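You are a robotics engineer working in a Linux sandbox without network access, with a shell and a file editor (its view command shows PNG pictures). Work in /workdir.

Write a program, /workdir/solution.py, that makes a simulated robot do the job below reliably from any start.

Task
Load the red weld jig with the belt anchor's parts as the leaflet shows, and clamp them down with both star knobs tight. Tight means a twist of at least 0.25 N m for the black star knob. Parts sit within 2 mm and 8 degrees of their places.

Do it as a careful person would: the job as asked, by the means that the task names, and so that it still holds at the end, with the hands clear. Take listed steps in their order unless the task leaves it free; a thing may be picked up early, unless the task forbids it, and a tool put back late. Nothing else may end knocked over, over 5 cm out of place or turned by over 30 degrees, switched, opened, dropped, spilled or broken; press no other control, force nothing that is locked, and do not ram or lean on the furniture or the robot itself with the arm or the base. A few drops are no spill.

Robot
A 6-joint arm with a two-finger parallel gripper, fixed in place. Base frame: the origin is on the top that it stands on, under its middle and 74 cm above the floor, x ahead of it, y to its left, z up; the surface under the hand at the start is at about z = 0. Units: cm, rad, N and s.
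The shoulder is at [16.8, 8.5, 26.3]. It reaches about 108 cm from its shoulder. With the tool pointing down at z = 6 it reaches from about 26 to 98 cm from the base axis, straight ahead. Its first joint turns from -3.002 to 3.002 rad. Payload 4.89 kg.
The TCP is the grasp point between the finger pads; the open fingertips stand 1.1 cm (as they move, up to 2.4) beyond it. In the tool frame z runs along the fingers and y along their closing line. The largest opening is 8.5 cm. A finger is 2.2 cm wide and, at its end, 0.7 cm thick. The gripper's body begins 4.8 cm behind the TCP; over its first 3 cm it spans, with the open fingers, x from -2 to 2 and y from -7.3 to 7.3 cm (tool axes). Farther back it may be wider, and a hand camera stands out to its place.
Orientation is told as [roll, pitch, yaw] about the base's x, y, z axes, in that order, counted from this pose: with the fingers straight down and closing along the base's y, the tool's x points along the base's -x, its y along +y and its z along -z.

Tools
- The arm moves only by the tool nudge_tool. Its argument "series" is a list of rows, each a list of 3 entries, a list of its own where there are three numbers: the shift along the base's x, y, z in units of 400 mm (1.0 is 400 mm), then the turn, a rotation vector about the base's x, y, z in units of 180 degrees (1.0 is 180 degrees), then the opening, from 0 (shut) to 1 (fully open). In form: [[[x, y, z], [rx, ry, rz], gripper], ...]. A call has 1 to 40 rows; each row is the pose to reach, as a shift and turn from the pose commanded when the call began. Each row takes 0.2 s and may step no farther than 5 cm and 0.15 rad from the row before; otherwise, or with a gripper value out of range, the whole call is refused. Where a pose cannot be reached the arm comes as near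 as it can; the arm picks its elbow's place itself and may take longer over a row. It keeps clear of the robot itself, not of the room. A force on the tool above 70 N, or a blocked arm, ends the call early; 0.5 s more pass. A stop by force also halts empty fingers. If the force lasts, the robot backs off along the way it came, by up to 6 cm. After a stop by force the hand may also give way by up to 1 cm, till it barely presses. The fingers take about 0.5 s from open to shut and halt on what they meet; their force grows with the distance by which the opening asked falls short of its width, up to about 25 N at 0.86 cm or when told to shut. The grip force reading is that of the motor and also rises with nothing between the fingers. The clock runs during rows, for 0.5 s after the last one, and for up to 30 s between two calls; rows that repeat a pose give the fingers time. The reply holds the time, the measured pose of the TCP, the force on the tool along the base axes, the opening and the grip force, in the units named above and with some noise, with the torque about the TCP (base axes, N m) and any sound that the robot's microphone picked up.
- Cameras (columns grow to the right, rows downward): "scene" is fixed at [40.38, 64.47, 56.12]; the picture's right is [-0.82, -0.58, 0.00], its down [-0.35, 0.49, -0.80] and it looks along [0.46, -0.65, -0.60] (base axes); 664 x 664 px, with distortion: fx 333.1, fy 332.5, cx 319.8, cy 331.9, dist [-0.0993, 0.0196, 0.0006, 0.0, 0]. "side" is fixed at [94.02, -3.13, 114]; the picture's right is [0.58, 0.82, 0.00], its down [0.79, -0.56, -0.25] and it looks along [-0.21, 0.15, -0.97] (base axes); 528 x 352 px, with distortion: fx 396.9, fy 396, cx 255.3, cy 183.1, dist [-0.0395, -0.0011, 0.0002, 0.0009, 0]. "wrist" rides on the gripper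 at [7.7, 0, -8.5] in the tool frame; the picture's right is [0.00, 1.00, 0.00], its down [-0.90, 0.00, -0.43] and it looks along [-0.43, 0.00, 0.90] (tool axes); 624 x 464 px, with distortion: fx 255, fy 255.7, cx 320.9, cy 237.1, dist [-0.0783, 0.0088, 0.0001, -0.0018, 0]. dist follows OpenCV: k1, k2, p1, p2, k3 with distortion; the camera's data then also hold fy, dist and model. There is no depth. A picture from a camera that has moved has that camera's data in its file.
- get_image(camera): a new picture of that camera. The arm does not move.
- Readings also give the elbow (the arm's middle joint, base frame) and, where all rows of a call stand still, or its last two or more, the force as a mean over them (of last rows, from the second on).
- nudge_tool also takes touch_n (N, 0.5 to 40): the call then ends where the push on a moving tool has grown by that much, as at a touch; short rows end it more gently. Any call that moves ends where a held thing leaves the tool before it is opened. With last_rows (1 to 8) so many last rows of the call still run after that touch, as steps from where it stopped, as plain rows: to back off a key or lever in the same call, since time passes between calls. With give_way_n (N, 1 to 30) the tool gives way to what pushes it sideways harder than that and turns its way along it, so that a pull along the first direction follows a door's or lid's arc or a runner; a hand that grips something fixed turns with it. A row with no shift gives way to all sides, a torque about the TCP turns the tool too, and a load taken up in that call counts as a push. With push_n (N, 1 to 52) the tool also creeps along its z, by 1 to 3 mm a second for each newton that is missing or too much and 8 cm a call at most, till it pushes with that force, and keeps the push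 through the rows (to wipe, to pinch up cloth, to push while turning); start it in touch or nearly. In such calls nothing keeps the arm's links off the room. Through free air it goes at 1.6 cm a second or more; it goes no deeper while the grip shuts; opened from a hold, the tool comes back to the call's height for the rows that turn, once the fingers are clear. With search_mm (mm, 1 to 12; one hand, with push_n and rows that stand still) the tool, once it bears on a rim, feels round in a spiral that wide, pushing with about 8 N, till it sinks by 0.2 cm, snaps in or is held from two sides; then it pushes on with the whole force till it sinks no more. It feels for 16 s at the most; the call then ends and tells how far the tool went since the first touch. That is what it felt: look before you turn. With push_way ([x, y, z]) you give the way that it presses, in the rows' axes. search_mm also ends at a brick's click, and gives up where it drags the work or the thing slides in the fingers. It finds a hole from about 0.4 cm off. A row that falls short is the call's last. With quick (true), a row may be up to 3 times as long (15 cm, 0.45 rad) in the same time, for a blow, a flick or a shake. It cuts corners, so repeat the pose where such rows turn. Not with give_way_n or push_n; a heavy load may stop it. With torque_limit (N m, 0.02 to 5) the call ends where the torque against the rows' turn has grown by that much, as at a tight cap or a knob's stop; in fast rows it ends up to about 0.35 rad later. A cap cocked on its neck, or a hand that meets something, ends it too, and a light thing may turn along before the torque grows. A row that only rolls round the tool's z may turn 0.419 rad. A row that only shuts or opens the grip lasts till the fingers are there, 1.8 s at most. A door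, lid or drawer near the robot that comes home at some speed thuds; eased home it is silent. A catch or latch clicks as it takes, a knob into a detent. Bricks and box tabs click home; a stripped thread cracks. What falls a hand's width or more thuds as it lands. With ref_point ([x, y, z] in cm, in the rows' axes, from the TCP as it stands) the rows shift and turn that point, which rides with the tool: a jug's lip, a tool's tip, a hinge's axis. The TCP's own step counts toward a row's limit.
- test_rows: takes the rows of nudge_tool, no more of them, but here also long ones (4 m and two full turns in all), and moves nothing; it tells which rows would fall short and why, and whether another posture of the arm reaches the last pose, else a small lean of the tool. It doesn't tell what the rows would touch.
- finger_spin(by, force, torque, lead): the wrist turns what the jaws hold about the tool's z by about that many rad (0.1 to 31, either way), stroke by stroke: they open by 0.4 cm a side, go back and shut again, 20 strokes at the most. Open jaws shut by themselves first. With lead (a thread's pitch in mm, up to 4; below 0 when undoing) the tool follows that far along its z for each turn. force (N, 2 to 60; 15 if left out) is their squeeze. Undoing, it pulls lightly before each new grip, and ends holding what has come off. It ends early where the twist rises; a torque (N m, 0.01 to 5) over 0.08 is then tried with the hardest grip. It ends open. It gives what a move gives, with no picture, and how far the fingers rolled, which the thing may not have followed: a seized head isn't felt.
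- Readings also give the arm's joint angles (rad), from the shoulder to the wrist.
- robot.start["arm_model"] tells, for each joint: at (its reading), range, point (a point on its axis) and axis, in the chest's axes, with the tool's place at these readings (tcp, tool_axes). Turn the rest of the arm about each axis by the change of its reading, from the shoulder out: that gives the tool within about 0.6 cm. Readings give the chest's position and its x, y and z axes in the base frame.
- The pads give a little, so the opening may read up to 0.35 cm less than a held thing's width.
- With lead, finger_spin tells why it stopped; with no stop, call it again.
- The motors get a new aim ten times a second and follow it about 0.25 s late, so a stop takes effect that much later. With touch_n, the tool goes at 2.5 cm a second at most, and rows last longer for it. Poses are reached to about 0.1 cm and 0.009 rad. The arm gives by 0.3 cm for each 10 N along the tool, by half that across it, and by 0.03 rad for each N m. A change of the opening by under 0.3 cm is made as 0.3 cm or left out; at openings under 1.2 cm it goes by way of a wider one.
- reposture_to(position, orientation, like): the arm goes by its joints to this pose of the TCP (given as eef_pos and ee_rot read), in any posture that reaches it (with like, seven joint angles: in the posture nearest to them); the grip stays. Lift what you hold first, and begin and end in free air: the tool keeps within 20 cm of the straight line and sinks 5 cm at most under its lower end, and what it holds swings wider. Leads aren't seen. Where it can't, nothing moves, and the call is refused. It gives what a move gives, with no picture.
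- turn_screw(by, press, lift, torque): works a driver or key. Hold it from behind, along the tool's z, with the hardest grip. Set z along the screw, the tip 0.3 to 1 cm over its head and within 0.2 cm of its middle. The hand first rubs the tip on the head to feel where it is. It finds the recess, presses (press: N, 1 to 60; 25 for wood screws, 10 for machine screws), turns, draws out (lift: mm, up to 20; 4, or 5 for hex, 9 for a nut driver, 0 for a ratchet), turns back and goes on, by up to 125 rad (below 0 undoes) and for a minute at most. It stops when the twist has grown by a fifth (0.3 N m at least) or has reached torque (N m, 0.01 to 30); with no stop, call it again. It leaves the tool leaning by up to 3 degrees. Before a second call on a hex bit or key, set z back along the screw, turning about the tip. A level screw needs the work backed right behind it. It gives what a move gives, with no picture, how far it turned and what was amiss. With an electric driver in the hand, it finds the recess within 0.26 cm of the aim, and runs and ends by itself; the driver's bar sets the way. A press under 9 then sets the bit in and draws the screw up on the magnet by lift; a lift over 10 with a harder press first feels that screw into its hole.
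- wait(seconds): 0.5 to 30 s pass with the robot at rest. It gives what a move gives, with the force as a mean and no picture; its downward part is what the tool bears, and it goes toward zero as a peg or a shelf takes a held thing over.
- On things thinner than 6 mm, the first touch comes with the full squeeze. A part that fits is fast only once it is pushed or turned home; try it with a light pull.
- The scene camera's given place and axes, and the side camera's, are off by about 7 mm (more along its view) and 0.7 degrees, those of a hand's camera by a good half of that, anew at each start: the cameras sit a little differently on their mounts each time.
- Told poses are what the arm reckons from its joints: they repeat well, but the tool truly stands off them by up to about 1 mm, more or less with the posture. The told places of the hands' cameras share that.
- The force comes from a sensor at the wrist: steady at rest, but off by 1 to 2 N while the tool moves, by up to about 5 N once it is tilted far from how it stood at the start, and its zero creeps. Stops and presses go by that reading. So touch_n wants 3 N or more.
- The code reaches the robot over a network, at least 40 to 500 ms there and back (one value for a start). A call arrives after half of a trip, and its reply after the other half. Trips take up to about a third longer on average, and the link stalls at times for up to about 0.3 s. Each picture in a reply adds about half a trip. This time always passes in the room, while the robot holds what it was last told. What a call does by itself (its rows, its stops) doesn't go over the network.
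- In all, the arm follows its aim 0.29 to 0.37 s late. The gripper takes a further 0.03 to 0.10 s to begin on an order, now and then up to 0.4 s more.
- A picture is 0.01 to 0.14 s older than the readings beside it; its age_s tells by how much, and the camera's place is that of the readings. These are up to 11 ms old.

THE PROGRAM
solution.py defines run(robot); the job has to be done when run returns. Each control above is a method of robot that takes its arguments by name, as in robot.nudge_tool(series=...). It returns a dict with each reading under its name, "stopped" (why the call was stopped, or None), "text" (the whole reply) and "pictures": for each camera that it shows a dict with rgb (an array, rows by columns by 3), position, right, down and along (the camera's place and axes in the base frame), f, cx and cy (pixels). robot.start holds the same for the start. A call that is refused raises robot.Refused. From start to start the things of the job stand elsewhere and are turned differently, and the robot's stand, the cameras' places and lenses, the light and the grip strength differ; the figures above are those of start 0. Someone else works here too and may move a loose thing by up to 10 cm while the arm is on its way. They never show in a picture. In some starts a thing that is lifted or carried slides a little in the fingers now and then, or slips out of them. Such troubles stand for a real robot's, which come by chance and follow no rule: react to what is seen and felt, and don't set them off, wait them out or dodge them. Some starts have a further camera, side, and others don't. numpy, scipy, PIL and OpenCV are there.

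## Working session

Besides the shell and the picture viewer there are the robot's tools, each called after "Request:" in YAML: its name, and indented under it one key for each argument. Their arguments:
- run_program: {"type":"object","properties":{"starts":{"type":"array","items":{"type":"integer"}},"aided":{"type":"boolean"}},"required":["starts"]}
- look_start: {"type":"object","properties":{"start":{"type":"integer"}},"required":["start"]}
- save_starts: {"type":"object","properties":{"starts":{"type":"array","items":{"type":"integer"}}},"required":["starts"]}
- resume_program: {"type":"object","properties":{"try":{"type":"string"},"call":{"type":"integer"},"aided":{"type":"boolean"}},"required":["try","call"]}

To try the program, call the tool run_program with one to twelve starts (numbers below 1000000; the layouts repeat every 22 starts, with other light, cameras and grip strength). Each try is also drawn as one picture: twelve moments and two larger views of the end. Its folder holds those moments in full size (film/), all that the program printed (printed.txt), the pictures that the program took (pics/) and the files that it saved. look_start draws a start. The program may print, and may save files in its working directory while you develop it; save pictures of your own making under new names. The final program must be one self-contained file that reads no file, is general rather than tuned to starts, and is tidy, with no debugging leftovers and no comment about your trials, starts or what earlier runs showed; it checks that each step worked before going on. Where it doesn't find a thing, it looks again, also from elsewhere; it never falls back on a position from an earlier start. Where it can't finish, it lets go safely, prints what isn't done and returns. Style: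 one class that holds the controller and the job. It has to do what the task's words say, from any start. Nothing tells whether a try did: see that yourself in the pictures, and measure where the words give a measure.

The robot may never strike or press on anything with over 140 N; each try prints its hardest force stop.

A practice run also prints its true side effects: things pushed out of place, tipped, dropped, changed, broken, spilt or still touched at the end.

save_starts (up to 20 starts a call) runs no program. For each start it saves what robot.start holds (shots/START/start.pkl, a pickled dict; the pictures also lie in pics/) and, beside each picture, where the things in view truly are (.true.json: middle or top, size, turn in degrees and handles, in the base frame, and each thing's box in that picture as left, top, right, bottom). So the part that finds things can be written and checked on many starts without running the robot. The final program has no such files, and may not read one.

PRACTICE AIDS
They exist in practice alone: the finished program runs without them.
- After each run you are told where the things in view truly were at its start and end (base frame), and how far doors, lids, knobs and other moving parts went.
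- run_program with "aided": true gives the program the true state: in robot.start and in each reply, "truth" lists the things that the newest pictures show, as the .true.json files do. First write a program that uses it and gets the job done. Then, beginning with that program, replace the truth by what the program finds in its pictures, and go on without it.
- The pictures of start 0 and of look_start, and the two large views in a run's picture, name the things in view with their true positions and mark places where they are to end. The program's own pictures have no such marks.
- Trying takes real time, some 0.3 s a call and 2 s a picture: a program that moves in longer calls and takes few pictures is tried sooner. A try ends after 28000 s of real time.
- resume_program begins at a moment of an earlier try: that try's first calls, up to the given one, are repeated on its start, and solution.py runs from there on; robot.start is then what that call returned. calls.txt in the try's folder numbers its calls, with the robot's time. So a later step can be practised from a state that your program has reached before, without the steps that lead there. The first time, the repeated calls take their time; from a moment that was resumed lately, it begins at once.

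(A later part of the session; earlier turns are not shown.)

Request:
run_program:
  starts: [60,70,73,74,75,76,77,78,79,80,81,82]

```text
start 60: the program ran to its end; ended at 1234 s after 406 calls; force stops 0; side effects: none; picture: runs/038_start60/film.png
truly, at the start (base frame, cm): long channel middle [69.4, 3.6, 1.4], turned 35.0 degrees; deep doubler middle [22.1, -7.2, 2.1], turned -55.0 degrees; shallow closing plate middle [66.2, 40.9, 0.8], turned 37.0 degrees; copper backing block middle [43.5, 0.1, 0.7], turned 104.0 degrees; black bulkhead middle [52.4, -5.7, 2.0], turned -74.0 degrees; gold angle bracket middle [18.7, 13.9, 2.0], turned -121.0 degrees; crush tube middle [44.9, 21.7, 2.0], turned -122.0 degrees; square weld nut middle [57.5, -14.6, 0.5], turned -50.0 degrees; square weld nut middle [46.1, -22.7, 0.5], turned 85.0 degrees; yellow strap clamp middle [47.8, -16.2, 0.7], turned -121.0 degrees; copper backing block middle [77.0, 35.3, 0.7], turned 53.0 degrees; black bulkhead middle [84.4, 15.2, 2.0], turned 118.0 degrees; gold angle bracket middle [73.8, 48.3, 2.0], turned -146.0 degrees; crush tube middle [85.9, 24.6, 2.0], turned 116.0 degrees; square weld nut middle [91.2, 23.9, 0.5], turned 148.0 degrees; square weld nut middle [92.5, 44.3, 0.5], turned -88.0 degrees
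truly, at the end (base frame, cm): long channel middle [60.5, 17.3, 4.5], turned 45.0 degrees; deep doubler middle [60.4, 17.3, 5.4], turned 45.0 degrees; shallow closing plate middle [60.5, 17.3, 8.3], turned -135.0 degrees; copper backing block middle [67.1, 24.0, 2.3], turned 45.0 degrees; black bulkhead middle [65.8, 22.6, 5.3], turned 135.0 degrees; gold angle bracket middle [61.8, 25.8, 5.0], turned -135.0 degrees; crush tube middle [58.6, 15.5, 5.6], turned -67.0 degrees; square weld nut middle [51.7, 16.2, 3.7], turned -45.0 degrees; square weld nut middle [52.5, 9.4, 3.8], turned 135.0 degrees; yellow strap clamp middle [70.9, 20.1, 6.5], turned 45.0 degrees; copper backing block middle [53.8, 10.7, 2.3], turned -135.0 degrees; black bulkhead middle [55.1, 11.9, 5.3], turned -45.0 degrees; gold angle bracket middle [52.0, 16.0, 5.0], turned -135.0 degrees; crush tube middle [62.3, 19.1, 5.6], turned 158.0 degrees; square weld nut middle [68.3, 25.2, 3.8], turned 135.0 degrees; square weld nut middle [61.5, 26.1, 3.7], turned -45.0 degrees

start 70: the program ran to its end; ended at 1531 s after 464 calls; force stops 0; side effects: none; picture: runs/038_start70/film.png
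truly, at the start (base frame, cm): long channel middle [74.1, -16.4, 1.4], turned 138.0 degrees; deep doubler middle [99.7, -45.7, 2.1], turned 94.0 degrees; shallow closing plate middle [24.5, -21.6, 0.8], turned 38.0 degrees; copper backing block middle [93.1, -33.0, 0.7], turned 31.0 degrees; black bulkhead middle [72.6, -47.1, 2.0], turned -120.0 degrees; gold angle bracket middle [79.8, -54.8, 2.0], turned -49.0 degrees; crush tube middle [77.3, -9.7, 2.0], turned -5.0 degrees; square weld nut middle [68.6, -43.5, 0.5], turned -98.0 degrees; square weld nut middle [73.4, -59.7, 0.5], turned -141.0 degrees; yellow strap clamp middle [80.8, -38.3, 0.7], turned -116.0 degrees; copper backing block middle [54.7, 8.1, 0.7], turned -47.0 degrees; black bulkhead middle [44.8, -3.0, 2.0], turned 148.0 degrees; gold angle bracket middle [39.3, -10.4, 2.0], turned -141.0 degrees; crush tube middle [36.4, 11.0, 2.0], turned 150.0 degrees; square weld nut middle [29.4, -4.7, 0.5], turned 25.0 degrees; square weld nut middle [42.6, -16.6, 0.5], turned -88.0 degrees
truly, at the end (base frame, cm): long channel middle [60.5, -24.4, 4.5], turned -45.0 degrees; deep doubler middle [60.5, -24.3, 5.5], turned -45.0 degrees; shallow closing plate middle [60.5, -24.3, 8.4], turned -45.0 degrees; copper backing block middle [53.8, -17.8, 2.3], turned -44.0 degrees; black bulkhead middle [55.2, -19.0, 5.3], turned -135.0 degrees; gold angle bracket middle [52.0, -23.0, 5.0], turned -45.0 degrees; crush tube middle [58.6, -22.5, 5.6], turned 172.0 degrees; square weld nut middle [61.5, -33.2, 3.7], turned -44.0 degrees; square weld nut middle [51.6, -23.3, 3.7], turned -135.0 degrees; yellow strap clamp middle [70.9, -27.2, 6.5], turned 135.0 degrees; copper backing block middle [67.1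, -31.0, 2.3], turned 135.0 degrees; black bulkhead middle [65.9, -29.7, 5.3], turned 45.0 degrees; gold angle bracket middle [61.8, -32.9, 5.0], turned -45.0 degrees; crush tube middle [62.3, -26.2, 5.6], turned -67.0 degrees; square weld nut middle [52.5, -16.5, 3.8], turned 45.0 degrees; square weld nut middle [68.4, -32.4, 3.8], turned -44.0 degrees

start 73: the program ran to its end; ended at 1223 s after 374 calls; force stops 0; side effects: none; picture: runs/038_start73/film.png
truly, at the start (base frame, cm): long channel middle [67.6, 13.7, 1.4], turned 42.0 degrees; deep doubler middle [23.0, -0.8, 2.1], turned 148.0 degrees; shallow closing plate middle [60.5, 65.8, 0.8], turned 36.0 degrees; copper backing block middle [30.1, -10.4, 0.7], turned -139.0 degrees; black bulkhead middle [43.1, -12.6, 2.0], turned -40.0 degrees; gold angle bracket middle [34.4, -0.1, 2.0], turned -25.0 degrees; crush tube middle [51.9, 3.3, 2.0], turned -179.0 degrees; square weld nut middle [36.8, 18.4, 0.5], turned -69.0 degrees; square weld nut middle [47.1, -3.3, 0.5], turned -135.0 degrees; yellow strap clamp middle [45.4, 8.4, 0.7], turned 48.0 degrees; copper backing block middle [72.7, 43.3, 0.7], turned -2.0 degrees; black bulkhead middle [87.2, 31.4, 2.0], turned -47.0 degrees; gold angle bracket middle [82.5, 38.4, 2.0], turned 125.0 degrees; crush tube middle [62.5, 56.3, 2.0], turned 132.0 degrees; square weld nut middle [80.6, 26.5, 0.5], turned 104.0 degrees; square weld nut middle [70.5, 25.2, 0.5], turned -51.0 degrees
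truly, at the end (base frame, cm): long channel middle [56.9, 27.9, 4.5], turned 45.0 degrees; deep doubler middle [57.0, 27.9, 5.5], turned -135.0 degrees; shallow closing plate middle [57.0, 27.9, 8.3], turned 45.0 degrees; copper backing block middle [63.6, 34.6, 2.3], turned -135.0 degrees; black bulkhead middle [51.5, 22.5, 5.3], turned -45.0 degrees; gold angle bracket middle [58.3, 36.4, 5.0], turned -135.0 degrees; crush tube middle [55.1, 26.1, 5.6], turned -134.0 degrees; square weld nut middle [48.9, 20.0, 3.8], turned -45.0 degrees; square weld nut middle [48.2, 26.8, 3.7], turned -45.0 degrees; yellow strap clamp middle [54.1, 17.5, 6.5], turned 45.0 degrees; copper backing block middle [50.2, 21.3, 2.3], turned -135.0 degrees; black bulkhead middle [62.3, 33.3, 5.3], turned 135.0 degrees; gold angle bracket middle [48.4, 26.5, 5.0], turned -135.0 degrees; crush tube middle [58.7, 29.7, 5.6], turned 167.0 degrees; square weld nut middle [64.8, 35.9, 3.8], turned 135.0 degrees; square weld nut middle [58.1, 36.6, 3.7], turned -45.0 degrees

start 74: the program ran to its end; ended at 0 s after 0 calls; force stops 0; side effects: none; picture: runs/038_start74/film.png
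truly, at the start (base frame, cm): long channel middle [47.7, -55.9, 1.4], turned 87.0 degrees; deep doubler middle [18.2, -77.0, 2.1], turned -146.0 degrees; shallow closing plate middle [24.8, -32.9, 0.8], turned 90.0 degrees; copper backing block middle [18.1, -97.1, 0.7], turned 152.0 degrees; black bulkhead middle [26.7, -94.8, 2.0], turned 69.0 degrees; gold angle bracket middle [37.1, -79.3, 2.0], turned 88.0 degrees; crush tube middle [38.8, -86.6, 2.0], turned 39.0 degrees; square weld nut middle [17.1, -63.8, 0.5], turned 32.0 degrees; square weld nut middle [41.7, -58.4, 0.5], turned 76.0 degrees; yellow strap clamp middle [35.1, -97.9, 0.7], turned 120.0 degrees; copper backing block middle [32.4, -31.8, 0.7], turned 58.0 degrees; black bulkhead middle [26.3, -20.7, 2.0], turned 49.0 degrees; gold angle bracket middle [39.7, -13.3, 2.0], turned -20.0 degrees; crush tube middle [15.1, -36.1, 2.0], turned -68.0 degrees; square weld nut middle [19.4, -41.6, 0.5], turned -22.0 degrees; square weld nut middle [32.2, -11.5, 0.5], turned 171.0 degrees
truly, at the end (base frame, cm): long channel middle [47.7, -55.9, 1.4], turned 87.0 degrees; deep doubler middle [18.2, -77.0, 2.1], turned -146.0 degrees; shallow closing plate middle [24.8, -32.9, 0.8], turned 90.0 degrees; copper backing block middle [18.1, -97.1, 0.7], turned 152.0 degrees; black bulkhead middle [26.7, -94.8, 2.0], turned 69.0 degrees; gold angle bracket middle [37.1, -79.3, 2.0], turned 88.0 degrees; crush tube middle [38.8, -86.6, 2.0], turned 39.0 degrees; square weld nut middle [17.1, -63.8, 0.5], turned 32.0 degrees; square weld nut middle [41.7, -58.4, 0.5], turned 76.0 degrees; yellow strap clamp middle [35.1, -97.9, 0.7], turned 120.0 degrees; copper backing block middle [32.4, -31.8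, 0.7], turned 58.0 degrees; black bulkhead middle [26.3, -20.7, 2.0], turned 49.0 degrees; gold angle bracket middle [39.7, -13.3, 2.0], turned -20.0 degrees; crush tube middle [15.1, -36.1, 2.0], turned -68.0 degrees; square weld nut middle [19.4, -41.6, 0.5], turned -22.0 degrees; square weld nut middle [32.2, -11.5, 0.5], turned 171.0 degrees
SystemExit: debug abort

start 75: the program ran to its end; ended at 1073 s after 355 calls; force stops 0; side effects: none; picture: runs/038_start75/film.png
truly, at the start (base frame, cm): long channel middle [64.2, -42.2, 1.4], turned 7.0 degrees; deep doubler middle [37.9, -14.7, 2.1], turned -17.0 degrees; shallow closing plate middle [86.0, -19.2, 0.8], turned -106.0 degrees; copper backing block middle [20.9, -16.0, 0.7], turned -132.0 degrees; black bulkhead middle [40.8, -31.9, 2.0], turned -147.0 degrees; gold angle bracket middle [33.2, -26.7, 2.0], turned 42.0 degrees; crush tube middle [44.9, -44.8, 2.0], turned -168.0 degrees; square weld nut middle [47.6, -12.7, 0.5], turned -15.0 degrees; square weld nut middle [22.5, -23.7, 0.5], turned -112.0 degrees; yellow strap clamp middle [22.5, -37.2, 0.7], turned -172.0 degrees; copper backing block middle [61.1, -12.4, 0.7], turned -3.0 degrees; black bulkhead middle [93.4, -37.5, 2.0], turned -22.0 degrees; gold angle bracket middle [100.3, -21.6, 2.0], turned -53.0 degrees; crush tube middle [70.8, -11.6, 2.0], turned -20.0 degrees; square weld nut middle [90.1, -46.9, 0.5], turned 157.0 degrees; square weld nut middle [92.6, -22.3, 0.5], turned 61.0 degrees
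truly, at the end (base frame, cm): long channel middle [60.0, -25.5, 4.5], turned 0.0 degrees; deep doubler middle [60.0, -25.6, 5.5], turned -180.0 degrees; shallow closing plate middle [60.0, -25.6, 8.3], turned 0.0 degrees; copper backing block middle [69.4, -25.5, 2.3], turned 0.0 degrees; black bulkhead middle [52.4, -25.6, 5.3], turned -90.0 degrees; gold angle bracket middle [53.0, -20.5, 5.0], turned -180.0 degrees; crush tube middle [62.6, -25.5, 5.6], turned -158.0 degrees; square weld nut middle [48.8, -25.5, 3.8], turned -180.0 degrees; square weld nut middle [53.0, -20.1, 3.7], turned 0.0 degrees; yellow strap clamp middle [50.6, -30.9, 6.5], turned 0.0 degrees; copper backing block middle [50.6, -25.5, 2.3], turned 0.0 degrees; black bulkhead middle [67.6, -25.6, 5.3], turned 90.0 degrees; gold angle bracket middle [67.0, -20.5, 5.0], turned -180.0 degrees; crush tube middle [57.4, -25.5, 5.6], turned -22.0 degrees; square weld nut middle [67.0, -20.2, 3.7], turned 90.0 degrees; square weld nut middle [71.2, -25.5, 3.8], turned 0.0 degrees

start 76: the program ran to its end; ended at 1445 s after 417 calls; force stops 0; side effects: none; picture: runs/038_start76/film.png
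truly, at the start (base frame, cm): long channel middle [74.8, 8.2, 1.4], turned 41.0 degrees; deep doubler middle [42.6, 8.5, 2.1], turned -33.0 degrees; shallow closing plate middle [71.6, 42.0, 0.8], turned 26.0 degrees; copper backing block middle [51.0, -11.8, 0.7], turned 52.0 degrees; black bulkhead middle [59.8, -4.5, 2.0], turned 48.0 degrees; gold angle bracket middle [24.0, -9.0, 2.0], turned 176.0 degrees; crush tube middle [40.2, 2.4, 2.0], turned 132.0 degrees; square weld nut middle [53.6, -3.3, 0.5], turned -42.0 degrees; square weld nut middle [41.4, -1.8, 0.5], turned 23.0 degrees; yellow strap clamp middle [48.7, -20.0, 0.7], turned -132.0 degrees; copper backing block middle [78.0, 64.7, 0.7], turned 83.0 degrees; black bulkhead middle [85.4, 35.9, 2.0], turned -56.0 degrees; gold angle bracket middle [84.3, 47.1, 2.0], turned -111.0 degrees; crush tube middle [51.1, 27.9, 2.0], turned -74.0 degrees; square weld nut middle [76.3, 33.2, 0.5], turned -180.0 degrees; square weld nut middle [62.1, 56.0, 0.5], turned -27.0 degrees
truly, at the end (base frame, cm): long channel middle [60.5, 17.3, 4.5], turned 45.0 degrees; deep doubler middle [60.5, 17.2, 5.5], turned -135.0 degrees; shallow closing plate middle [60.5, 17.3, 8.4], turned 45.0 degrees; copper backing block middle [53.8, 10.6, 2.3], turned 45.0 degrees; black bulkhead middle [65.9, 22.6, 5.3], turned 135.0 degrees; gold angle bracket middle [61.9, 25.8, 5.0], turned -135.0 degrees; crush tube middle [58.6, 15.4, 5.6], turned -180.0 degrees; square weld nut middle [68.3, 25.2, 3.8], turned -46.0 degrees; square weld nut middle [51.7, 16.1, 3.7], turned 45.0 degrees; yellow strap clamp middle [57.7, 6.8, 6.5], turned 44.0 degrees; copper backing block middle [67.1, 23.9, 2.3], turned -135.0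 degrees; black bulkhead middle [55.2, 11.9, 5.3], turned -45.0 degrees; gold angle bracket middle [52.0, 15.9, 5.0], turned -135.0 degrees; crush tube middle [62.3, 19.1, 5.6], turned -20.0 degrees; square weld nut middle [52.5, 9.4, 3.8], turned -135.0 degrees; square weld nut middle [61.6, 26.1, 3.7], turned 45.0 degrees

start 77: the program ran to its end; ended at 1071 s after 350 calls; force stops 0; side effects: none; picture: runs/038_start77/film.png
truly, at the start (base frame, cm): long channel middle [74.3, 9.5, 1.4], turned 48.0 degrees; deep doubler middle [30.1, 9.6, 2.1], turned 4.0 degrees; shallow closing plate middle [77.0, 40.7, 0.7], turned -28.0 degrees; copper backing block middle [49.5, -15.8, 0.7], turned -13.0 degrees; black bulkhead middle [49.4, 2.5, 2.0], turned -116.0 degrees; gold angle bracket middle [29.7, -8.0, 2.0], turned 75.0 degrees; crush tube middle [57.3, 32.2, 2.0], turned 156.0 degrees; square weld nut middle [23.2, -2.9, 0.4], turned 50.0 degrees; square weld nut middle [41.1, 16.4, 0.4], turned 23.0 degrees; yellow strap clamp middle [52.2, -6.9, 0.7], turned -104.0 degrees; copper backing block middle [90.7, 38.9, 0.7], turned 106.0 degrees; black bulkhead middle [83.2, 53.6, 2.0], turned 53.0 degrees; gold angle bracket middle [99.3, 48.5, 2.0], turned 133.0 degrees; crush tube middle [62.8, 37.5, 2.0], turned -45.0 degrees; square weld nut middle [94.6, 26.7, 0.4], turned 49.0 degrees; square weld nut middle [76.2, 55.4, 0.4], turned -19.0 degrees
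truly, at the end (base frame, cm): long channel middle [64.0, 20.8, 4.4], turned 45.0 degrees; deep doubler middle [64.1, 20.8, 5.4], turned 45.0 degrees; shallow closing plate middle [64.0, 20.7, 8.3], turned 45.0 degrees; copper backing block middle [57.4, 14.2, 2.3], turned 45.0 degrees; black bulkhead middle [58.7, 15.4, 5.3], turned -45.0 degrees; gold angle bracket middle [55.6, 19.4, 5.0], turned -135.0 degrees; crush tube middle [65.9, 22.7, 5.5], turned -155.0 degrees; square weld nut middle [65.2, 29.6, 3.7], turned -136.0 degrees; square weld nut middle [56.1, 12.9, 3.8], turned 45.0 degrees; yellow strap clamp middle [61.3, 10.3, 6.5], turned 45.0 degrees; copper backing block middle [70.6, 27.5, 2.3], turned 45.0 degrees; black bulkhead middle [69.5, 26.2, 5.3], turned 136.0 degrees; gold angle bracket middle [65.4, 29.3, 5.0], turned -135.0 degrees; crush tube middle [62.2, 19.0, 5.5], turned 5.0 degrees; square weld nut middle [55.2, 19.7, 3.7], turned -135.0 degrees; square weld nut middle [72.0, 28.8, 3.8], turned 45.0 degrees

start 78: the program ran to its end; ended at 1371 s after 446 calls; force stops 0; side effects: none; picture: runs/038_start78/film.png
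truly, at the start (base frame, cm): long channel middle [72.0, 11.3, 1.4], turned 48.0 degrees; deep doubler middle [43.6, 24.4, 2.1], turned 49.0 degrees; shallow closing plate middle [76.4, 71.5, 0.7], turned -23.0 degrees; copper backing block middle [27.3, 18.1, 0.7], turned -108.0 degrees; black bulkhead middle [56.0, -1.5, 2.0], turned 43.0 degrees; gold angle bracket middle [36.3, 5.5, 2.0], turned 91.0 degrees; crush tube middle [31.7, -5.9, 2.0], turned -16.0 degrees; square weld nut middle [47.7, 1.9, 0.5], turned -144.0 degrees; square weld nut middle [60.7, -4.1, 0.5], turned -91.0 degrees; yellow strap clamp middle [40.1, -13.2, 0.7], turned 76.0 degrees; copper backing block middle [52.1, 33.1, 0.7], turned 33.0 degrees; black bulkhead middle [80.1, 44.6, 2.0], turned 31.0 degrees; gold angle bracket middle [73.0, 49.5, 2.0], turned -15.0 degrees; crush tube middle [59.5, 41.7, 2.0], turned -170.0 degrees; square weld nut middle [82.3, 54.8, 0.5], turned -139.0 degrees; square weld nut middle [88.8, 39.4, 0.5], turned -11.0 degrees
truly, at the end (base frame, cm): long channel middle [60.5, 24.3, 4.5], turned 45.0 degrees; deep doubler middle [60.5, 24.3, 5.4], turned 45.0 degrees; shallow closing plate middle [60.5, 24.3, 8.3], turned -135.0 degrees; copper backing block middle [53.9, 17.8, 2.3], turned 45.0 degrees; black bulkhead middle [66.0, 29.8, 5.3], turned 135.0 degrees; gold angle bracket middle [61.9, 32.9, 5.0], turned -135.0 degrees; crush tube middle [62.4, 26.2, 5.6], turned 22.0 degrees; square weld nut middle [52.6, 16.5, 3.8], turned -135.0 degrees; square weld nut middle [61.7, 33.2, 3.7], turned -45.0 degrees; yellow strap clamp middle [57.7, 14.0, 6.5], turned 45.0 degrees; copper backing block middle [67.2, 31.0, 2.3], turned 45.0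 degrees; black bulkhead middle [55.2, 19.0, 5.3], turned -45.0 degrees; gold angle bracket middle [52.0, 23.0, 5.0], turned -135.0 degrees; crush tube middle [58.7, 22.6, 5.6], turned -127.0 degrees; square weld nut middle [51.8, 23.3, 3.7], turned -45.0 degrees; square weld nut middle [68.5, 32.4, 3.8], turned 45.0 degrees

start 79: the program ran to its end; ended at 1292 s after 387 calls; force stops 0; side effects: none; picture: runs/038_start79/film.png
truly, at the start (base frame, cm): long channel middle [61.9, 3.7, 1.4], turned -173.0 degrees; deep doubler middle [98.2, 0.3, 2.1], turned 161.0 degrees; shallow closing plate middle [28.9, -10.9, 0.8], turned -88.0 degrees; copper backing block middle [94.8, -16.6, 0.7], turned -93.0 degrees; black bulkhead middle [103.0, -18.8, 2.0], turned 134.0 degrees; gold angle bracket middle [93.0, -35.0, 2.0], turned 144.0 degrees; crush tube middle [89.6, -24.4, 2.0], turned 54.0 degrees; square weld nut middle [80.9, -17.4, 0.5], turned -141.0 degrees; square weld nut middle [87.6, -16.8, 0.5], turned -161.0 degrees; yellow strap clamp middle [84.7, -5.8, 0.7], turned 148.0 degrees; copper backing block middle [37.0, -7.9, 0.7], turned -29.0 degrees; black bulkhead middle [20.6, -7.7, 2.0], turned 34.0 degrees; gold angle bracket middle [16.9, -30.6, 2.0], turned -35.0 degrees; crush tube middle [37.8, -24.4, 2.0], turned -45.0 degrees; square weld nut middle [43.4, 2.3, 0.5], turned 121.0 degrees; square weld nut middle [26.7, -18.7, 0.5], turned 6.0 degrees
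truly, at the end (base frame, cm): long channel middle [60.0, -14.4, 4.5], turned 180.0 degrees; deep doubler middle [60.0, -14.4, 5.5], turned 0.0 degrees; shallow closing plate middle [60.0, -14.4, 8.4], turned 0.0 degrees; copper backing block middle [50.6, -14.5, 2.3], turned 0.0 degrees; black bulkhead middle [67.6, -14.4, 5.3], turned 90.0 degrees; gold angle bracket middle [53.0, -19.5, 5.0], turned 0.0 degrees; crush tube middle [57.4, -14.5, 5.6], turned 67.0 degrees; square weld nut middle [71.2, -14.5, 3.8], turned -180.0 degrees; square weld nut middle [48.8, -14.5, 3.8], turned -180.0 degrees; yellow strap clamp middle [69.5, -9.1, 6.5], turned -180.0 degrees; copper backing block middle [69.4, -14.5, 2.3], turned 0.0 degrees; black bulkhead middle [52.4, -14.4, 5.3], turned -90.0 degrees; gold angle bracket middle [67.0, -19.5, 5.0], turned 0.0 degrees; crush tube middle [62.6, -14.5, 5.6], turned -46.0 degrees; square weld nut middle [67.0, -19.9, 3.7], turned 90.0 degrees; square weld nut middle [53.0, -19.9, 3.7], turned 0.0 degrees

start 80: the program ran to its end; ended at 1206 s after 367 calls; force stops 0; side effects: none; picture: runs/038_start80/film.png
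truly, at the start (base frame, cm): long channel middle [64.5, 2.4, 1.4], turned -178.0 degrees; deep doubler middle [88.5, -25.7, 2.1], turned 163.0 degrees; shallow closing plate middle [25.9, -1.6, 0.8], turned -172.0 degrees; copper backing block middle [81.9, -13.5, 0.7], turned 134.0 degrees; black bulkhead middle [92.2, -15.7, 2.0], turned 86.0 degrees; gold angle bracket middle [102.5, -33.3, 2.0], turned 118.0 degrees; crush tube middle [101.5, -0.7, 2.0], turned -52.0 degrees; square weld nut middle [78.5, -21.2, 0.5], turned -142.0 degrees; square weld nut middle [73.6, -27.0, 0.5], turned 154.0 degrees; yellow strap clamp middle [97.1, -6.3, 0.7], turned -66.0 degrees; copper backing block middle [35.3, -13.1, 0.7], turned -143.0 degrees; black bulkhead middle [38.0, -24.0, 2.0], turned 23.0 degrees; gold angle bracket middle [36.7, -33.5, 2.0], turned 102.0 degrees; crush tube middle [58.5, -3.3, 2.0], turned 5.0 degrees; square weld nut middle [26.7, -10.5, 0.5], turned -58.0 degrees; square weld nut middle [26.2, -16.0, 0.5], turned -61.0 degrees
truly, at the end (base frame, cm): long channel middle [60.0, -14.4, 4.5], turned -180.0 degrees; deep doubler middle [60.0, -14.4, 5.5], turned 0.0 degrees; shallow closing plate middle [60.0, -14.4, 8.3], turned -180.0 degrees; copper backing block middle [69.4, -14.5, 2.3], turned 0.0 degrees; black bulkhead middle [52.4, -14.5, 5.3], turned -90.0 degrees; gold angle bracket middle [53.0, -19.5, 5.0], turned 0.0 degrees; crush tube middle [57.4, -14.5, 5.6], turned -115.0 degrees; square weld nut middle [48.8, -14.5, 3.8], turned 90.0 degrees; square weld nut middle [71.2, -14.5, 3.8], turned 0.0 degrees; yellow strap clamp middle [50.5, -9.1, 6.5], turned 180.0 degrees; copper backing block middle [50.6, -14.5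, 2.3], turned 0.0 degrees; black bulkhead middle [67.6, -14.4, 5.3], turned 90.0 degrees; gold angle bracket middle [67.0, -19.5, 5.0], turned 0.0 degrees; crush tube middle [62.6, -14.5, 5.6], turned -8.0 degrees; square weld nut middle [53.0, -19.9, 3.7], turned -90.0 degrees; square weld nut middle [67.0, -19.9, 3.7], turned -90.0 degrees

start 81: the program ran to its end; ended at 1051 s after 346 calls; force stops 0; side effects: none; picture: runs/038_start81/film.png
truly, at the start (base frame, cm): long channel middle [60.6, -42.4, 1.4], turned 0.0 degrees; deep doubler middle [35.0, 0.3, 2.1], turned -108.0 degrees; shallow closing plate middle [96.0, -11.6, 0.8], turned -136.0 degrees; copper backing block middle [30.1, -31.2, 0.7], turned 166.0 degrees; black bulkhead middle [39.5, -42.2, 2.0], turned -63.0 degrees; gold angle bracket middle [32.1, -18.6, 2.0], turned -72.0 degrees; crush tube middle [41.8, -28.2, 2.0], turned 70.0 degrees; square weld nut middle [23.3, -34.6, 0.5], turned -19.0 degrees; square weld nut middle [43.0, -16.4, 0.5], turned 133.0 degrees; yellow strap clamp middle [59.4, -48.4, 0.7], turned -89.0 degrees; copper backing block middle [91.5, -32.9, 0.7], turned -136.0 degrees; black bulkhead middle [92.0, -24.5, 2.0], turned -4.0 degrees; gold angle bracket middle [103.5, -28.0, 2.0], turned 23.0 degrees; crush tube middle [100.4, -20.7, 2.0], turned 42.0 degrees; square weld nut middle [67.2, -15.4, 0.5], turned -149.0 degrees; square weld nut middle [95.2, -42.1, 0.5], turned 92.0 degrees
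truly, at the end (base frame, cm): long channel middle [60.0, -25.5, 4.5], turned 0.0 degrees; deep doubler middle [60.0, -25.6, 5.4], turned 0.0 degrees; shallow closing plate middle [60.0, -25.6, 8.4], turned 0.0 degrees; copper backing block middle [50.6, -25.5, 2.3], turned 180.0 degrees; black bulkhead middle [52.4, -25.6, 5.3], turned -90.0 degrees; gold angle bracket middle [53.0, -20.5, 5.0], turned -180.0 degrees; crush tube middle [57.4, -25.5, 5.6], turned 11.0 degrees; square weld nut middle [48.8, -25.5, 3.8], turned -90.0 degrees; square weld nut middle [71.2, -25.5, 3.8], turned 91.0 degrees; yellow strap clamp middle [69.4, -31.0, 6.5], turned 0.0 degrees; copper backing block middle [69.4, -25.5, 2.3], turned 0.0 degrees; black bulkhead middle [67.6, -25.5, 5.3], turned 90.0 degrees; gold angle bracket middle [67.0, -20.4, 5.0], turned 180.0 degrees; crush tube middle [62.6, -25.5, 5.6], turned -47.0 degrees; square weld nut middle [67.0, -20.1, 3.7], turned -180.0 degrees; square weld nut middle [53.0, -20.1, 3.7], turned 0.0 degrees

start 82: the program ran to its end; ended at 1076 s after 344 calls; force stops 0; side effects: none; picture: runs/038_start82/film.png
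truly, at the start (base frame, cm): long channel middle [69.4, 3.6, 1.4], turned 35.0 degrees; deep doubler middle [22.1, -7.2, 2.1], turned -55.0 degrees; shallow closing plate middle [66.2, 40.8, 0.8], turned 37.0 degrees; copper backing block middle [43.5, 0.0, 0.7], turned 104.0 degrees; black bulkhead middle [52.4, -5.7, 2.0], turned -74.0 degrees; gold angle bracket middle [18.7, 13.8, 2.0], turned -121.0 degrees; crush tube middle [44.9, 21.6, 2.0], turned -122.0 degrees; square weld nut middle [57.5, -14.6, 0.5], turned -50.0 degrees; square weld nut middle [46.1, -22.8, 0.5], turned 85.0 degrees; yellow strap clamp middle [47.8, -16.3, 0.7], turned -121.0 degrees; copper backing block middle [77.0, 35.3, 0.7], turned 53.0 degrees; black bulkhead middle [84.4, 15.2, 2.0], turned 118.0 degrees; gold angle bracket middle [73.8, 48.2, 2.0], turned -146.0 degrees; crush tube middle [85.9, 24.5, 2.0], turned 116.0 degrees; square weld nut middle [91.2, 23.8, 0.5], turned 148.0 degrees; square weld nut middle [92.5, 44.2, 0.5], turned -88.0 degrees
truly, at the end (base frame, cm): long channel middle [60.5, 17.2, 4.5], turned 45.0 degrees; deep doubler middle [60.5, 17.3, 5.5], turned 45.0 degrees; shallow closing plate middle [60.5, 17.2, 8.3], turned 45.0 degrees; copper backing block middle [67.1, 24.0, 2.3], turned 45.0 degrees; black bulkhead middle [65.9, 22.6, 5.3], turned 135.0 degrees; gold angle bracket middle [61.9, 25.8, 5.0], turned -135.0 degrees; crush tube middle [58.6, 15.5, 5.6], turned -67.0 degrees; square weld nut middle [51.7, 16.2, 3.7], turned -45.0 degrees; square weld nut middle [52.5, 9.4, 3.8], turned 135.0 degrees; yellow strap clamp middle [71.0, 20.1, 6.5], turned 45.0 degrees; copper backing block middle [53.8, 10.6, 2.3], turned -135.0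 degrees; black bulkhead middle [55.2, 11.9, 5.3], turned -45.0 degrees; gold angle bracket middle [52.0, 15.9, 5.0], turned -135.0 degrees; crush tube middle [62.3, 19.1, 5.6], turned 159.0 degrees; square weld nut middle [68.4, 25.3, 3.8], turned 135.0 degrees; square weld nut middle [61.6, 26.1, 3.7], turned 135.0 degrees
```

```bash
cd /workdir; head -12 runs/038_start74/log.txt | cut -c1-200; cd dev; python3 sm.py '038_*' | grep -v "lower True calls [2-4] \|spin \| park$\|seat knob" | cut -c1-220; cat ../runs/038_start74/calls.txt | head; ls ../runs/038_start74 ../runs/038_start74/pics
```

```text
[0 t0 r1]  SETBACK Setback('there is no free way')
[0 t0 r2]  SETBACK Setback('there is no free way')
[0 t0 r4]  SETBACK Setback('there is no free way')
[0 t0 r5]  SETBACK Setback('there is no free way')
[0 t0 r6]  SETBACK Setback('there is no free way')
[0 t0 r8]  SETBACK Setback('there is no free way')
[0 t0 r9]  SETBACK Setback('there is no free way')
[0 t0 r10]  SETBACK Setback('there is no free way')
[0 t0 r11]  SETBACK Setback('there is no free way')
[0 t0 r11] Traceback (most recent call last):
  File "solution.py", line 2015, in logged
    try: return step(*a)
== 038_start60 [406 t1233 r1453] END
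  23  | find 19 -> 19 min 0.36
  30 0 block | SLIP block in jig [-23.19 1.54 10.5 ]
  32 0 block | SETBACK Setback('the block slipped from the fingers')
  40 0 block | find ['block'] -> [('block', [43.3, 0.1], 0.89)]
  49 0 block | SETBACK Setback('the fingers did not close on the block')
  53 0 block | find ['block', 'bulkhead', 'knob'] -> [('block', [42.7, -5.2], 0.88), ('bulkhead', [52.3, -5.7], 0.64), ('knob', [37.7, -7.8], 0.69)]
  125 4 bracket | find ['bracket'] -> [('bracket', [40.2, 3.5], 0.72)]
  132 4 bracket | SLIP bracket in jig [-24.64 2.07 14.48]
  134 4 bracket | SETBACK Setback('the bracket slipped from the fingers')
  142 4 bracket | find ['bracket'] -> [('bracket', [40.1, 3.7], 0.72)]
  277 13 nut | hold nut sup 0.95 d [ 0.32 -0.01 0.45] [-0. 24.2 0. ] gap 1.88
  286 13 nut | find ['nut'] -> [('nut', [74.5, 34.0], 0.75)]
  295 13 nut | hold nut sup 0.73 d [ 0.05 -0. 0.4 ] [-0. 1.5 -0. ] gap 1.88
  382 18 knob | find ['knob'] -> [('knob', [44.8, -9.6], 0.78)]
  min {'seen': 0.58, 'hold': 0.65, 'seat': 0.71}
== 038_start70 [464 t1530 r1740] END
  23  | find 19 -> 19 min 0.33
  88 4 bracket | SLIP bracket in jig [ 13.92 -20.08 15.55]
  90 4 bracket | SETBACK Setback('the bracket slipped from the fingers')
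  98 4 bracket | find ['bracket'] -> [('bracket', [69.7, -9.2], 0.5, 'DOWN', [-0.0, -1.0, -0.0])]
  106 4 bracket | SLIP bracket in jig [ 4.18 -19.26 14.93]
  108 4 bracket | SETBACK Setback('the bracket slipped from the fingers')
  132 4 bracket | find ['bracket'] -> [('bracket', [53.0, 5.1], 0.58)]
  148 5 doubler | seen doubler ('0.36', ([ 0.02, -0.03]), (-0.3))
  151 5 doubler | ! SHORT by [ 0.01 -0.02 0.51] F [1.1, 2.7, 5.8] lbow: [43.39, -20.21, 28.2] joints allow a turn about the tool's z of: [2.618, -3.316] chest position: [-0.0, -0.01, 26.3] chest axes: [[1.0, 0.0, 0.0002]
  162 5 doubler | find ['doubler'] -> [('doubler', [53.2, 3.9], 0.49)]
  223 9 tube | seen tube ('0.00', ([0., 0.]), (0.0))
  223 9 tube | seen tube ('0.00', ([0., 0.]), (0.0))
  223 9 tube | seen tube ('0.00', ([0., 0.]), (0.0))
  223 9 tube | SETBACK Setback('the tube is not where it was')
  227 9 tube | find ['tube'] -> [('tube', [75.6, -5.1], 0.48, 'DOWN', [1.0, -0.0, -0.0])]
  229 9 tube | seen tube ('0.44', ([ 0.04, -0.08]), (0.6))
  243 9 tube | find ['tube'] -> [('tube', [77.5, -19.1], 0.67)]
  266 10 nut | SETBACK Setback('the fingers did not close on the nut')
  270 10 nut | find ['nut'] -> [('nut', [46.5, -12.1], 0.48)]
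  330 13 nut | find ['nut'] -> [('nut', [76.1, -45.8], 0.62)]
  364 14 plate | lower False calls 10 left 0.67 aside [-0.02 0.19]
  367 14 plate | hold plate sup 0.68 d [-0.16 0.11 0.53] [ 0. 0.1 -0. ] gap 4.99
  440 18 knob | find ['knob'] -> [('knob', [76.1, -42.9], 0.68)]
  449 18 knob | hold knob sup 0.48 d [-0.03 -0.13 -0. ] [ 0. 0. -0.] gap 3.76
  min {'seen': 0.0, 'hold': 0.48, 'seat': 0.62}
== 038_start73 [374 t1222 r1424] END
  23  | find 19 -> 19 min 0.49
  87 4 bracket | SLIP bracket in jig [-33.41 -4.48 13.29]
  89 4 bracket | SETBACK Setback('the bracket slipped from the fingers')
  97 4 bracket | find ['bracket'] -> [('bracket', [34.3, -0.9], 0.64)]
  244 14 plate | SLIP plate in jig [30.17 21.73 9.85]
  246 14 plate | SETBACK Setback('the plate slipped from the fingers')
  254 14 plate | find ['plate'] -> [('plate', [61.2, 65.5], 0.52)]
  312 17 knob | find ['knob'] -> [('knob', [62.4, 53.4], 0.71)]
  350 18 knob | find ['knob'] -> [('knob', [45.4, 5.3], 0.73)]
  min {'seen': 0.57, 'hold': 0.61, 'seat': 0.64}
== 038_start74 [0 t0 r11] END
  0  | SETBACK Setback('there is no free way')
  0  | SETBACK Setback('there is no free way')
  0  | SETBACK Setback('there is no free way')
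  0  | SETBACK Setback('there is no free way')
  0  | SETBACK Setback('there is no free way')
  0  | SETBACK Setback('there is no free way')
  0  | SETBACK Setback('there is no free way')
  0  | SETBACK Setback('there is no free way')
  0  | SETBACK Setback('there is no free way')
  min {'seen': 0, 'hold': 0, 'seat': 0}
== 038_start75 [355 t1073 r1255] END
  23  | find 19 -> 19 min 0.53
  95 4 bracket | find ['bracket'] -> [('bracket', [31.5, -25.5], 0.67)]
  323 17 knob | lower True calls 9 left 0.68 aside [0.02 0.01]
  min {'seen': 0.64, 'hold': 0.58, 'seat': 0.7}
== 038_start76 [417 t1444 r1581] END
  23  | find 19 -> 19 min 0.47
  32 0 block | SETBACK Setback('the fingers did not close on the block')
  36 0 block | find ['block', 'bulkhead', 'nut', 'nut', 'strap'] -> [('block', [44.1, -7.2], 0.84), ('strap', [48.7, -20.0], 0.83), ('nut', [53.6, -3.3], 0.72), ('bulkhead', [59.9, -4.5], 0.68), ('nut', [41.4, -1.8], 0.7
  52 1 block | SETBACK Setback('things round the block have moved')
  71 1 block | find ['nut'] -> [('nut', [47.7, -9.5], 0.7)]
  76 1 block | ! SHORT by [ 0.1 -0.14 0.98] F [-1.0, -3.3, 15.4] bow: [40.09, 20.81, 40.71] joints allow a turn about the tool's z of: [3.316, -2.793] chest position: [-0.02, -0.02, 26.3] chest axes: [[1.0, 0.0, 0.0004],
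  78 1 block | SLIP block in jig [42.4 19.81 5.17]
  80 1 block | SETBACK Setback('the block slipped from the fingers')
  86 1 block | find ['block'] -> [('block', [79.0, 64.8], 0.86)]
  99 1 block | SETBACK Setback('the leaflet stood in the way')
  343 17 knob | find ['knob'] -> [('knob', [69.0, 42.8], 0.73)]
  381 18 knob | find ['knob'] -> [('knob', [46.5, -2.5], 0.72)]
  min {'seen': 0.53, 'hold': 0.62, 'seat': 0.66}
== 038_start77 [350 t1071 r1245] END
  23  | find 19 -> 19 min 0.46
  95 4 bracket | find ['bracket'] -> [('bracket', [48.9, -16.8], 0.61)]
  139 6 bulkhead | lower True calls 6 left 0.03 aside [-0.01 0.14]
  175 9 tube | seen tube ('0.42', ([0.01, 0.02]), (-1.7))
  231 13 nut | SETBACK Setback('things round the nut have moved')
  326 18 knob | find ['knob'] -> [('knob', [45.8, -0.4], 0.75)]
  min {'seen': 0.42, 'hold': 0.58, 'seat': 0.68}
== 038_start78 [446 t1371 r1641] END
  23  | find 19 -> 19 min 0.51
  45 1 block | SLIP block in jig [ 0.18 12.07 11.08]
  47 1 block | SETBACK Setback('the block slipped from the fingers')
  55 1 block | find ['block'] -> [('block', [50.8, 32.3], 0.85)]
  71 1 block | find ['block'] -> [('block', [45.0, 8.9], 0.83)]
  164 7 bulkhead | hold bulkhead sup 0.84 d [-0.13 -0.05 0.41] [ 0. 0.3 -0.1] gap 0.24
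  194 9 tube | hold tube sup 0.76 d [-1.35 -0.14 -0.38] [ 0.1 -16.8 0.5] gap 1.88
  196 9 tube | hold tube sup 0.65 d [-1.27 0.01 0.23] [ 0. -11.3 0.3] gap 1.88
  219 9 tube | lower False calls 20 left 2.11 aside [0.2 0.18]
  229 9 tube | find ['tube'] -> [('tube', [65.2, 51.3], 0.68)]
  265 11 nut | SLIP nut in jig [ 4.18 -7.78 13.17]
  267 11 nut | SETBACK Setback('the nut slipped from the fingers')
  275 11 nut | find ['nut'] -> [('nut', [68.4, 15.0], 0.68)]
  333 14 plate | find ['plate'] -> [('plate', [72.9, 51.8], 0.58)]
  381 16 strap | lower True calls 10 left 0.04 aside [0.09 0.04]
  422 18 knob | find ['knob'] -> [('knob', [66.2, 49.8], 0.73)]
  min {'seen': 0.52, 'hold': 0.62, 'seat': 0.65}
== 038_start79 [387 t1292 r1477] END
  23  | find 19 -> 19 min 0.52
  95 4 bracket | find ['bracket'] -> [('bracket', [80.3, 1.8], 0.61)]
  146 7 bulkhead | SETBACK Setback('the fingers did not close on the bulkhead')
  150 7 bulkhead | find ['bulkhead', 'nut', 'plate'] -> [('nut', [26.7, -18.8], 0.69), ('plate', [28.9, -10.9], 0.66), ('bulkhead', [18.3, -14.0], 0.63)]
  166 7 bulkhead | find ['bulkhead'] -> [('bulkhead', [26.1, -28.6], 0.66)]
  314 16 strap | lower True calls 8 left -0.04 aside [ 0.09 -0.02]
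  377 18 knob | lower True calls 7 left 0.66 aside [0.06 0.1 ]
  min {'seen': 0.46, 'hold': 0.6, 'seat': 0.68}
== 038_start80 [367 t1205 r1402] END
  23  | find 19 -> 19 min 0.50
  68 3 bracket | SETBACK Setback('things round the bracket have moved')
  106 5 doubler | SETBACK Setback('the fingers did not close on the doubler')
  110 5 doubler | find ['doubler', 'bulkhead', 'nut'] -> [('nut', [78.4, -21.1], 0.68), ('bulkhead', [92.2, -15.7], 0.53), ('doubler', [92.5, -34.8], 0.46)]
  126 5 doubler | find ['doubler'] -> [('doubler', [85.6, -26.3], 0.5)]
  170 7 bulkhead | lower True calls 6 left 0.02 aside [-0.05 0.15]
  201 9 tube | seat tube [-0.04 -0.02 0.02] yaw 0.1 sup 0.58
  252 13 nut | hold nut sup 0.84 d [ 0.12 0.02 -0.22] [-0. -8.1 0. ] gap 1.87
  255 13 nut | SLIP nut in jig [21.6 12.26 3.59]
  257 13 nut | SETBACK Setback('the nut slipped from the fingers')
  265 13 nut | find ['nut'] -> [('nut', [37.9, -26.5], 0.72)]
  min {'seen': 0.54, 'hold': 0.53, 'seat': 0.58}
== 038_start81 [346 t1051 r1286] END
  23  | find 19 -> 19 min 0.41
  25 0 block | seen block ('0.22', ([0.05, 0.01]), (-0.1))
  25 0 block | seen block ('0.00', ([0., 0.]), (-0.0))
  25 0 block | seen block ('0.22', ([-0.01, -0.23]), (-0.1))
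  88 4 bracket | hold bracket sup 0.89 d [ 0.07 -0.08 0.48] [0. 0.1 0.2] gap 0.25
  226 13 nut | find ['nut'] -> [('nut', [79.8, -11.4], 0.77)]
  263 15 strap | hold strap sup 0.93 d [-0.07 -0.06 0.43] [ 0. -1.5 -0.1] gap 2.21
  322 18 knob | find ['knob'] -> [('knob', [19.9, -37.7], 0.73)]
  min {'seen': 0.0, 'hold': 0.53, 'seat': 0.66}
== 038_start82 [344 t1075 r1301] END
  23  | find 19 -> 19 min 0.38
  97 4 bracket | find ['bracket'] -> [('bracket', [40.5, 3.5], 0.7)]
  320 18 knob | find ['knob'] -> [('knob', [45.1, -9.6], 0.76)]
  min {'seen': 0.56, 'hold': 0.62, 'seat': 0.67}
../runs/038_start74:
film
film.png
log.txt
pics
printed.txt
solution.py
st00_c0.pkl

../runs/038_start74/pics:
000_scene.json
000_scene.png
000_side.json
000_side.png
000_wrist.json
000_wrist.pngcat: ../runs/038_start74/calls.txt: No such file or directory
```

Request:
save_starts:
  starts: [74]

```text
shots/74: start.pkl, pics/000_scene.true.json, pics/000_wrist.true.json, pics/000_side.true.json
```

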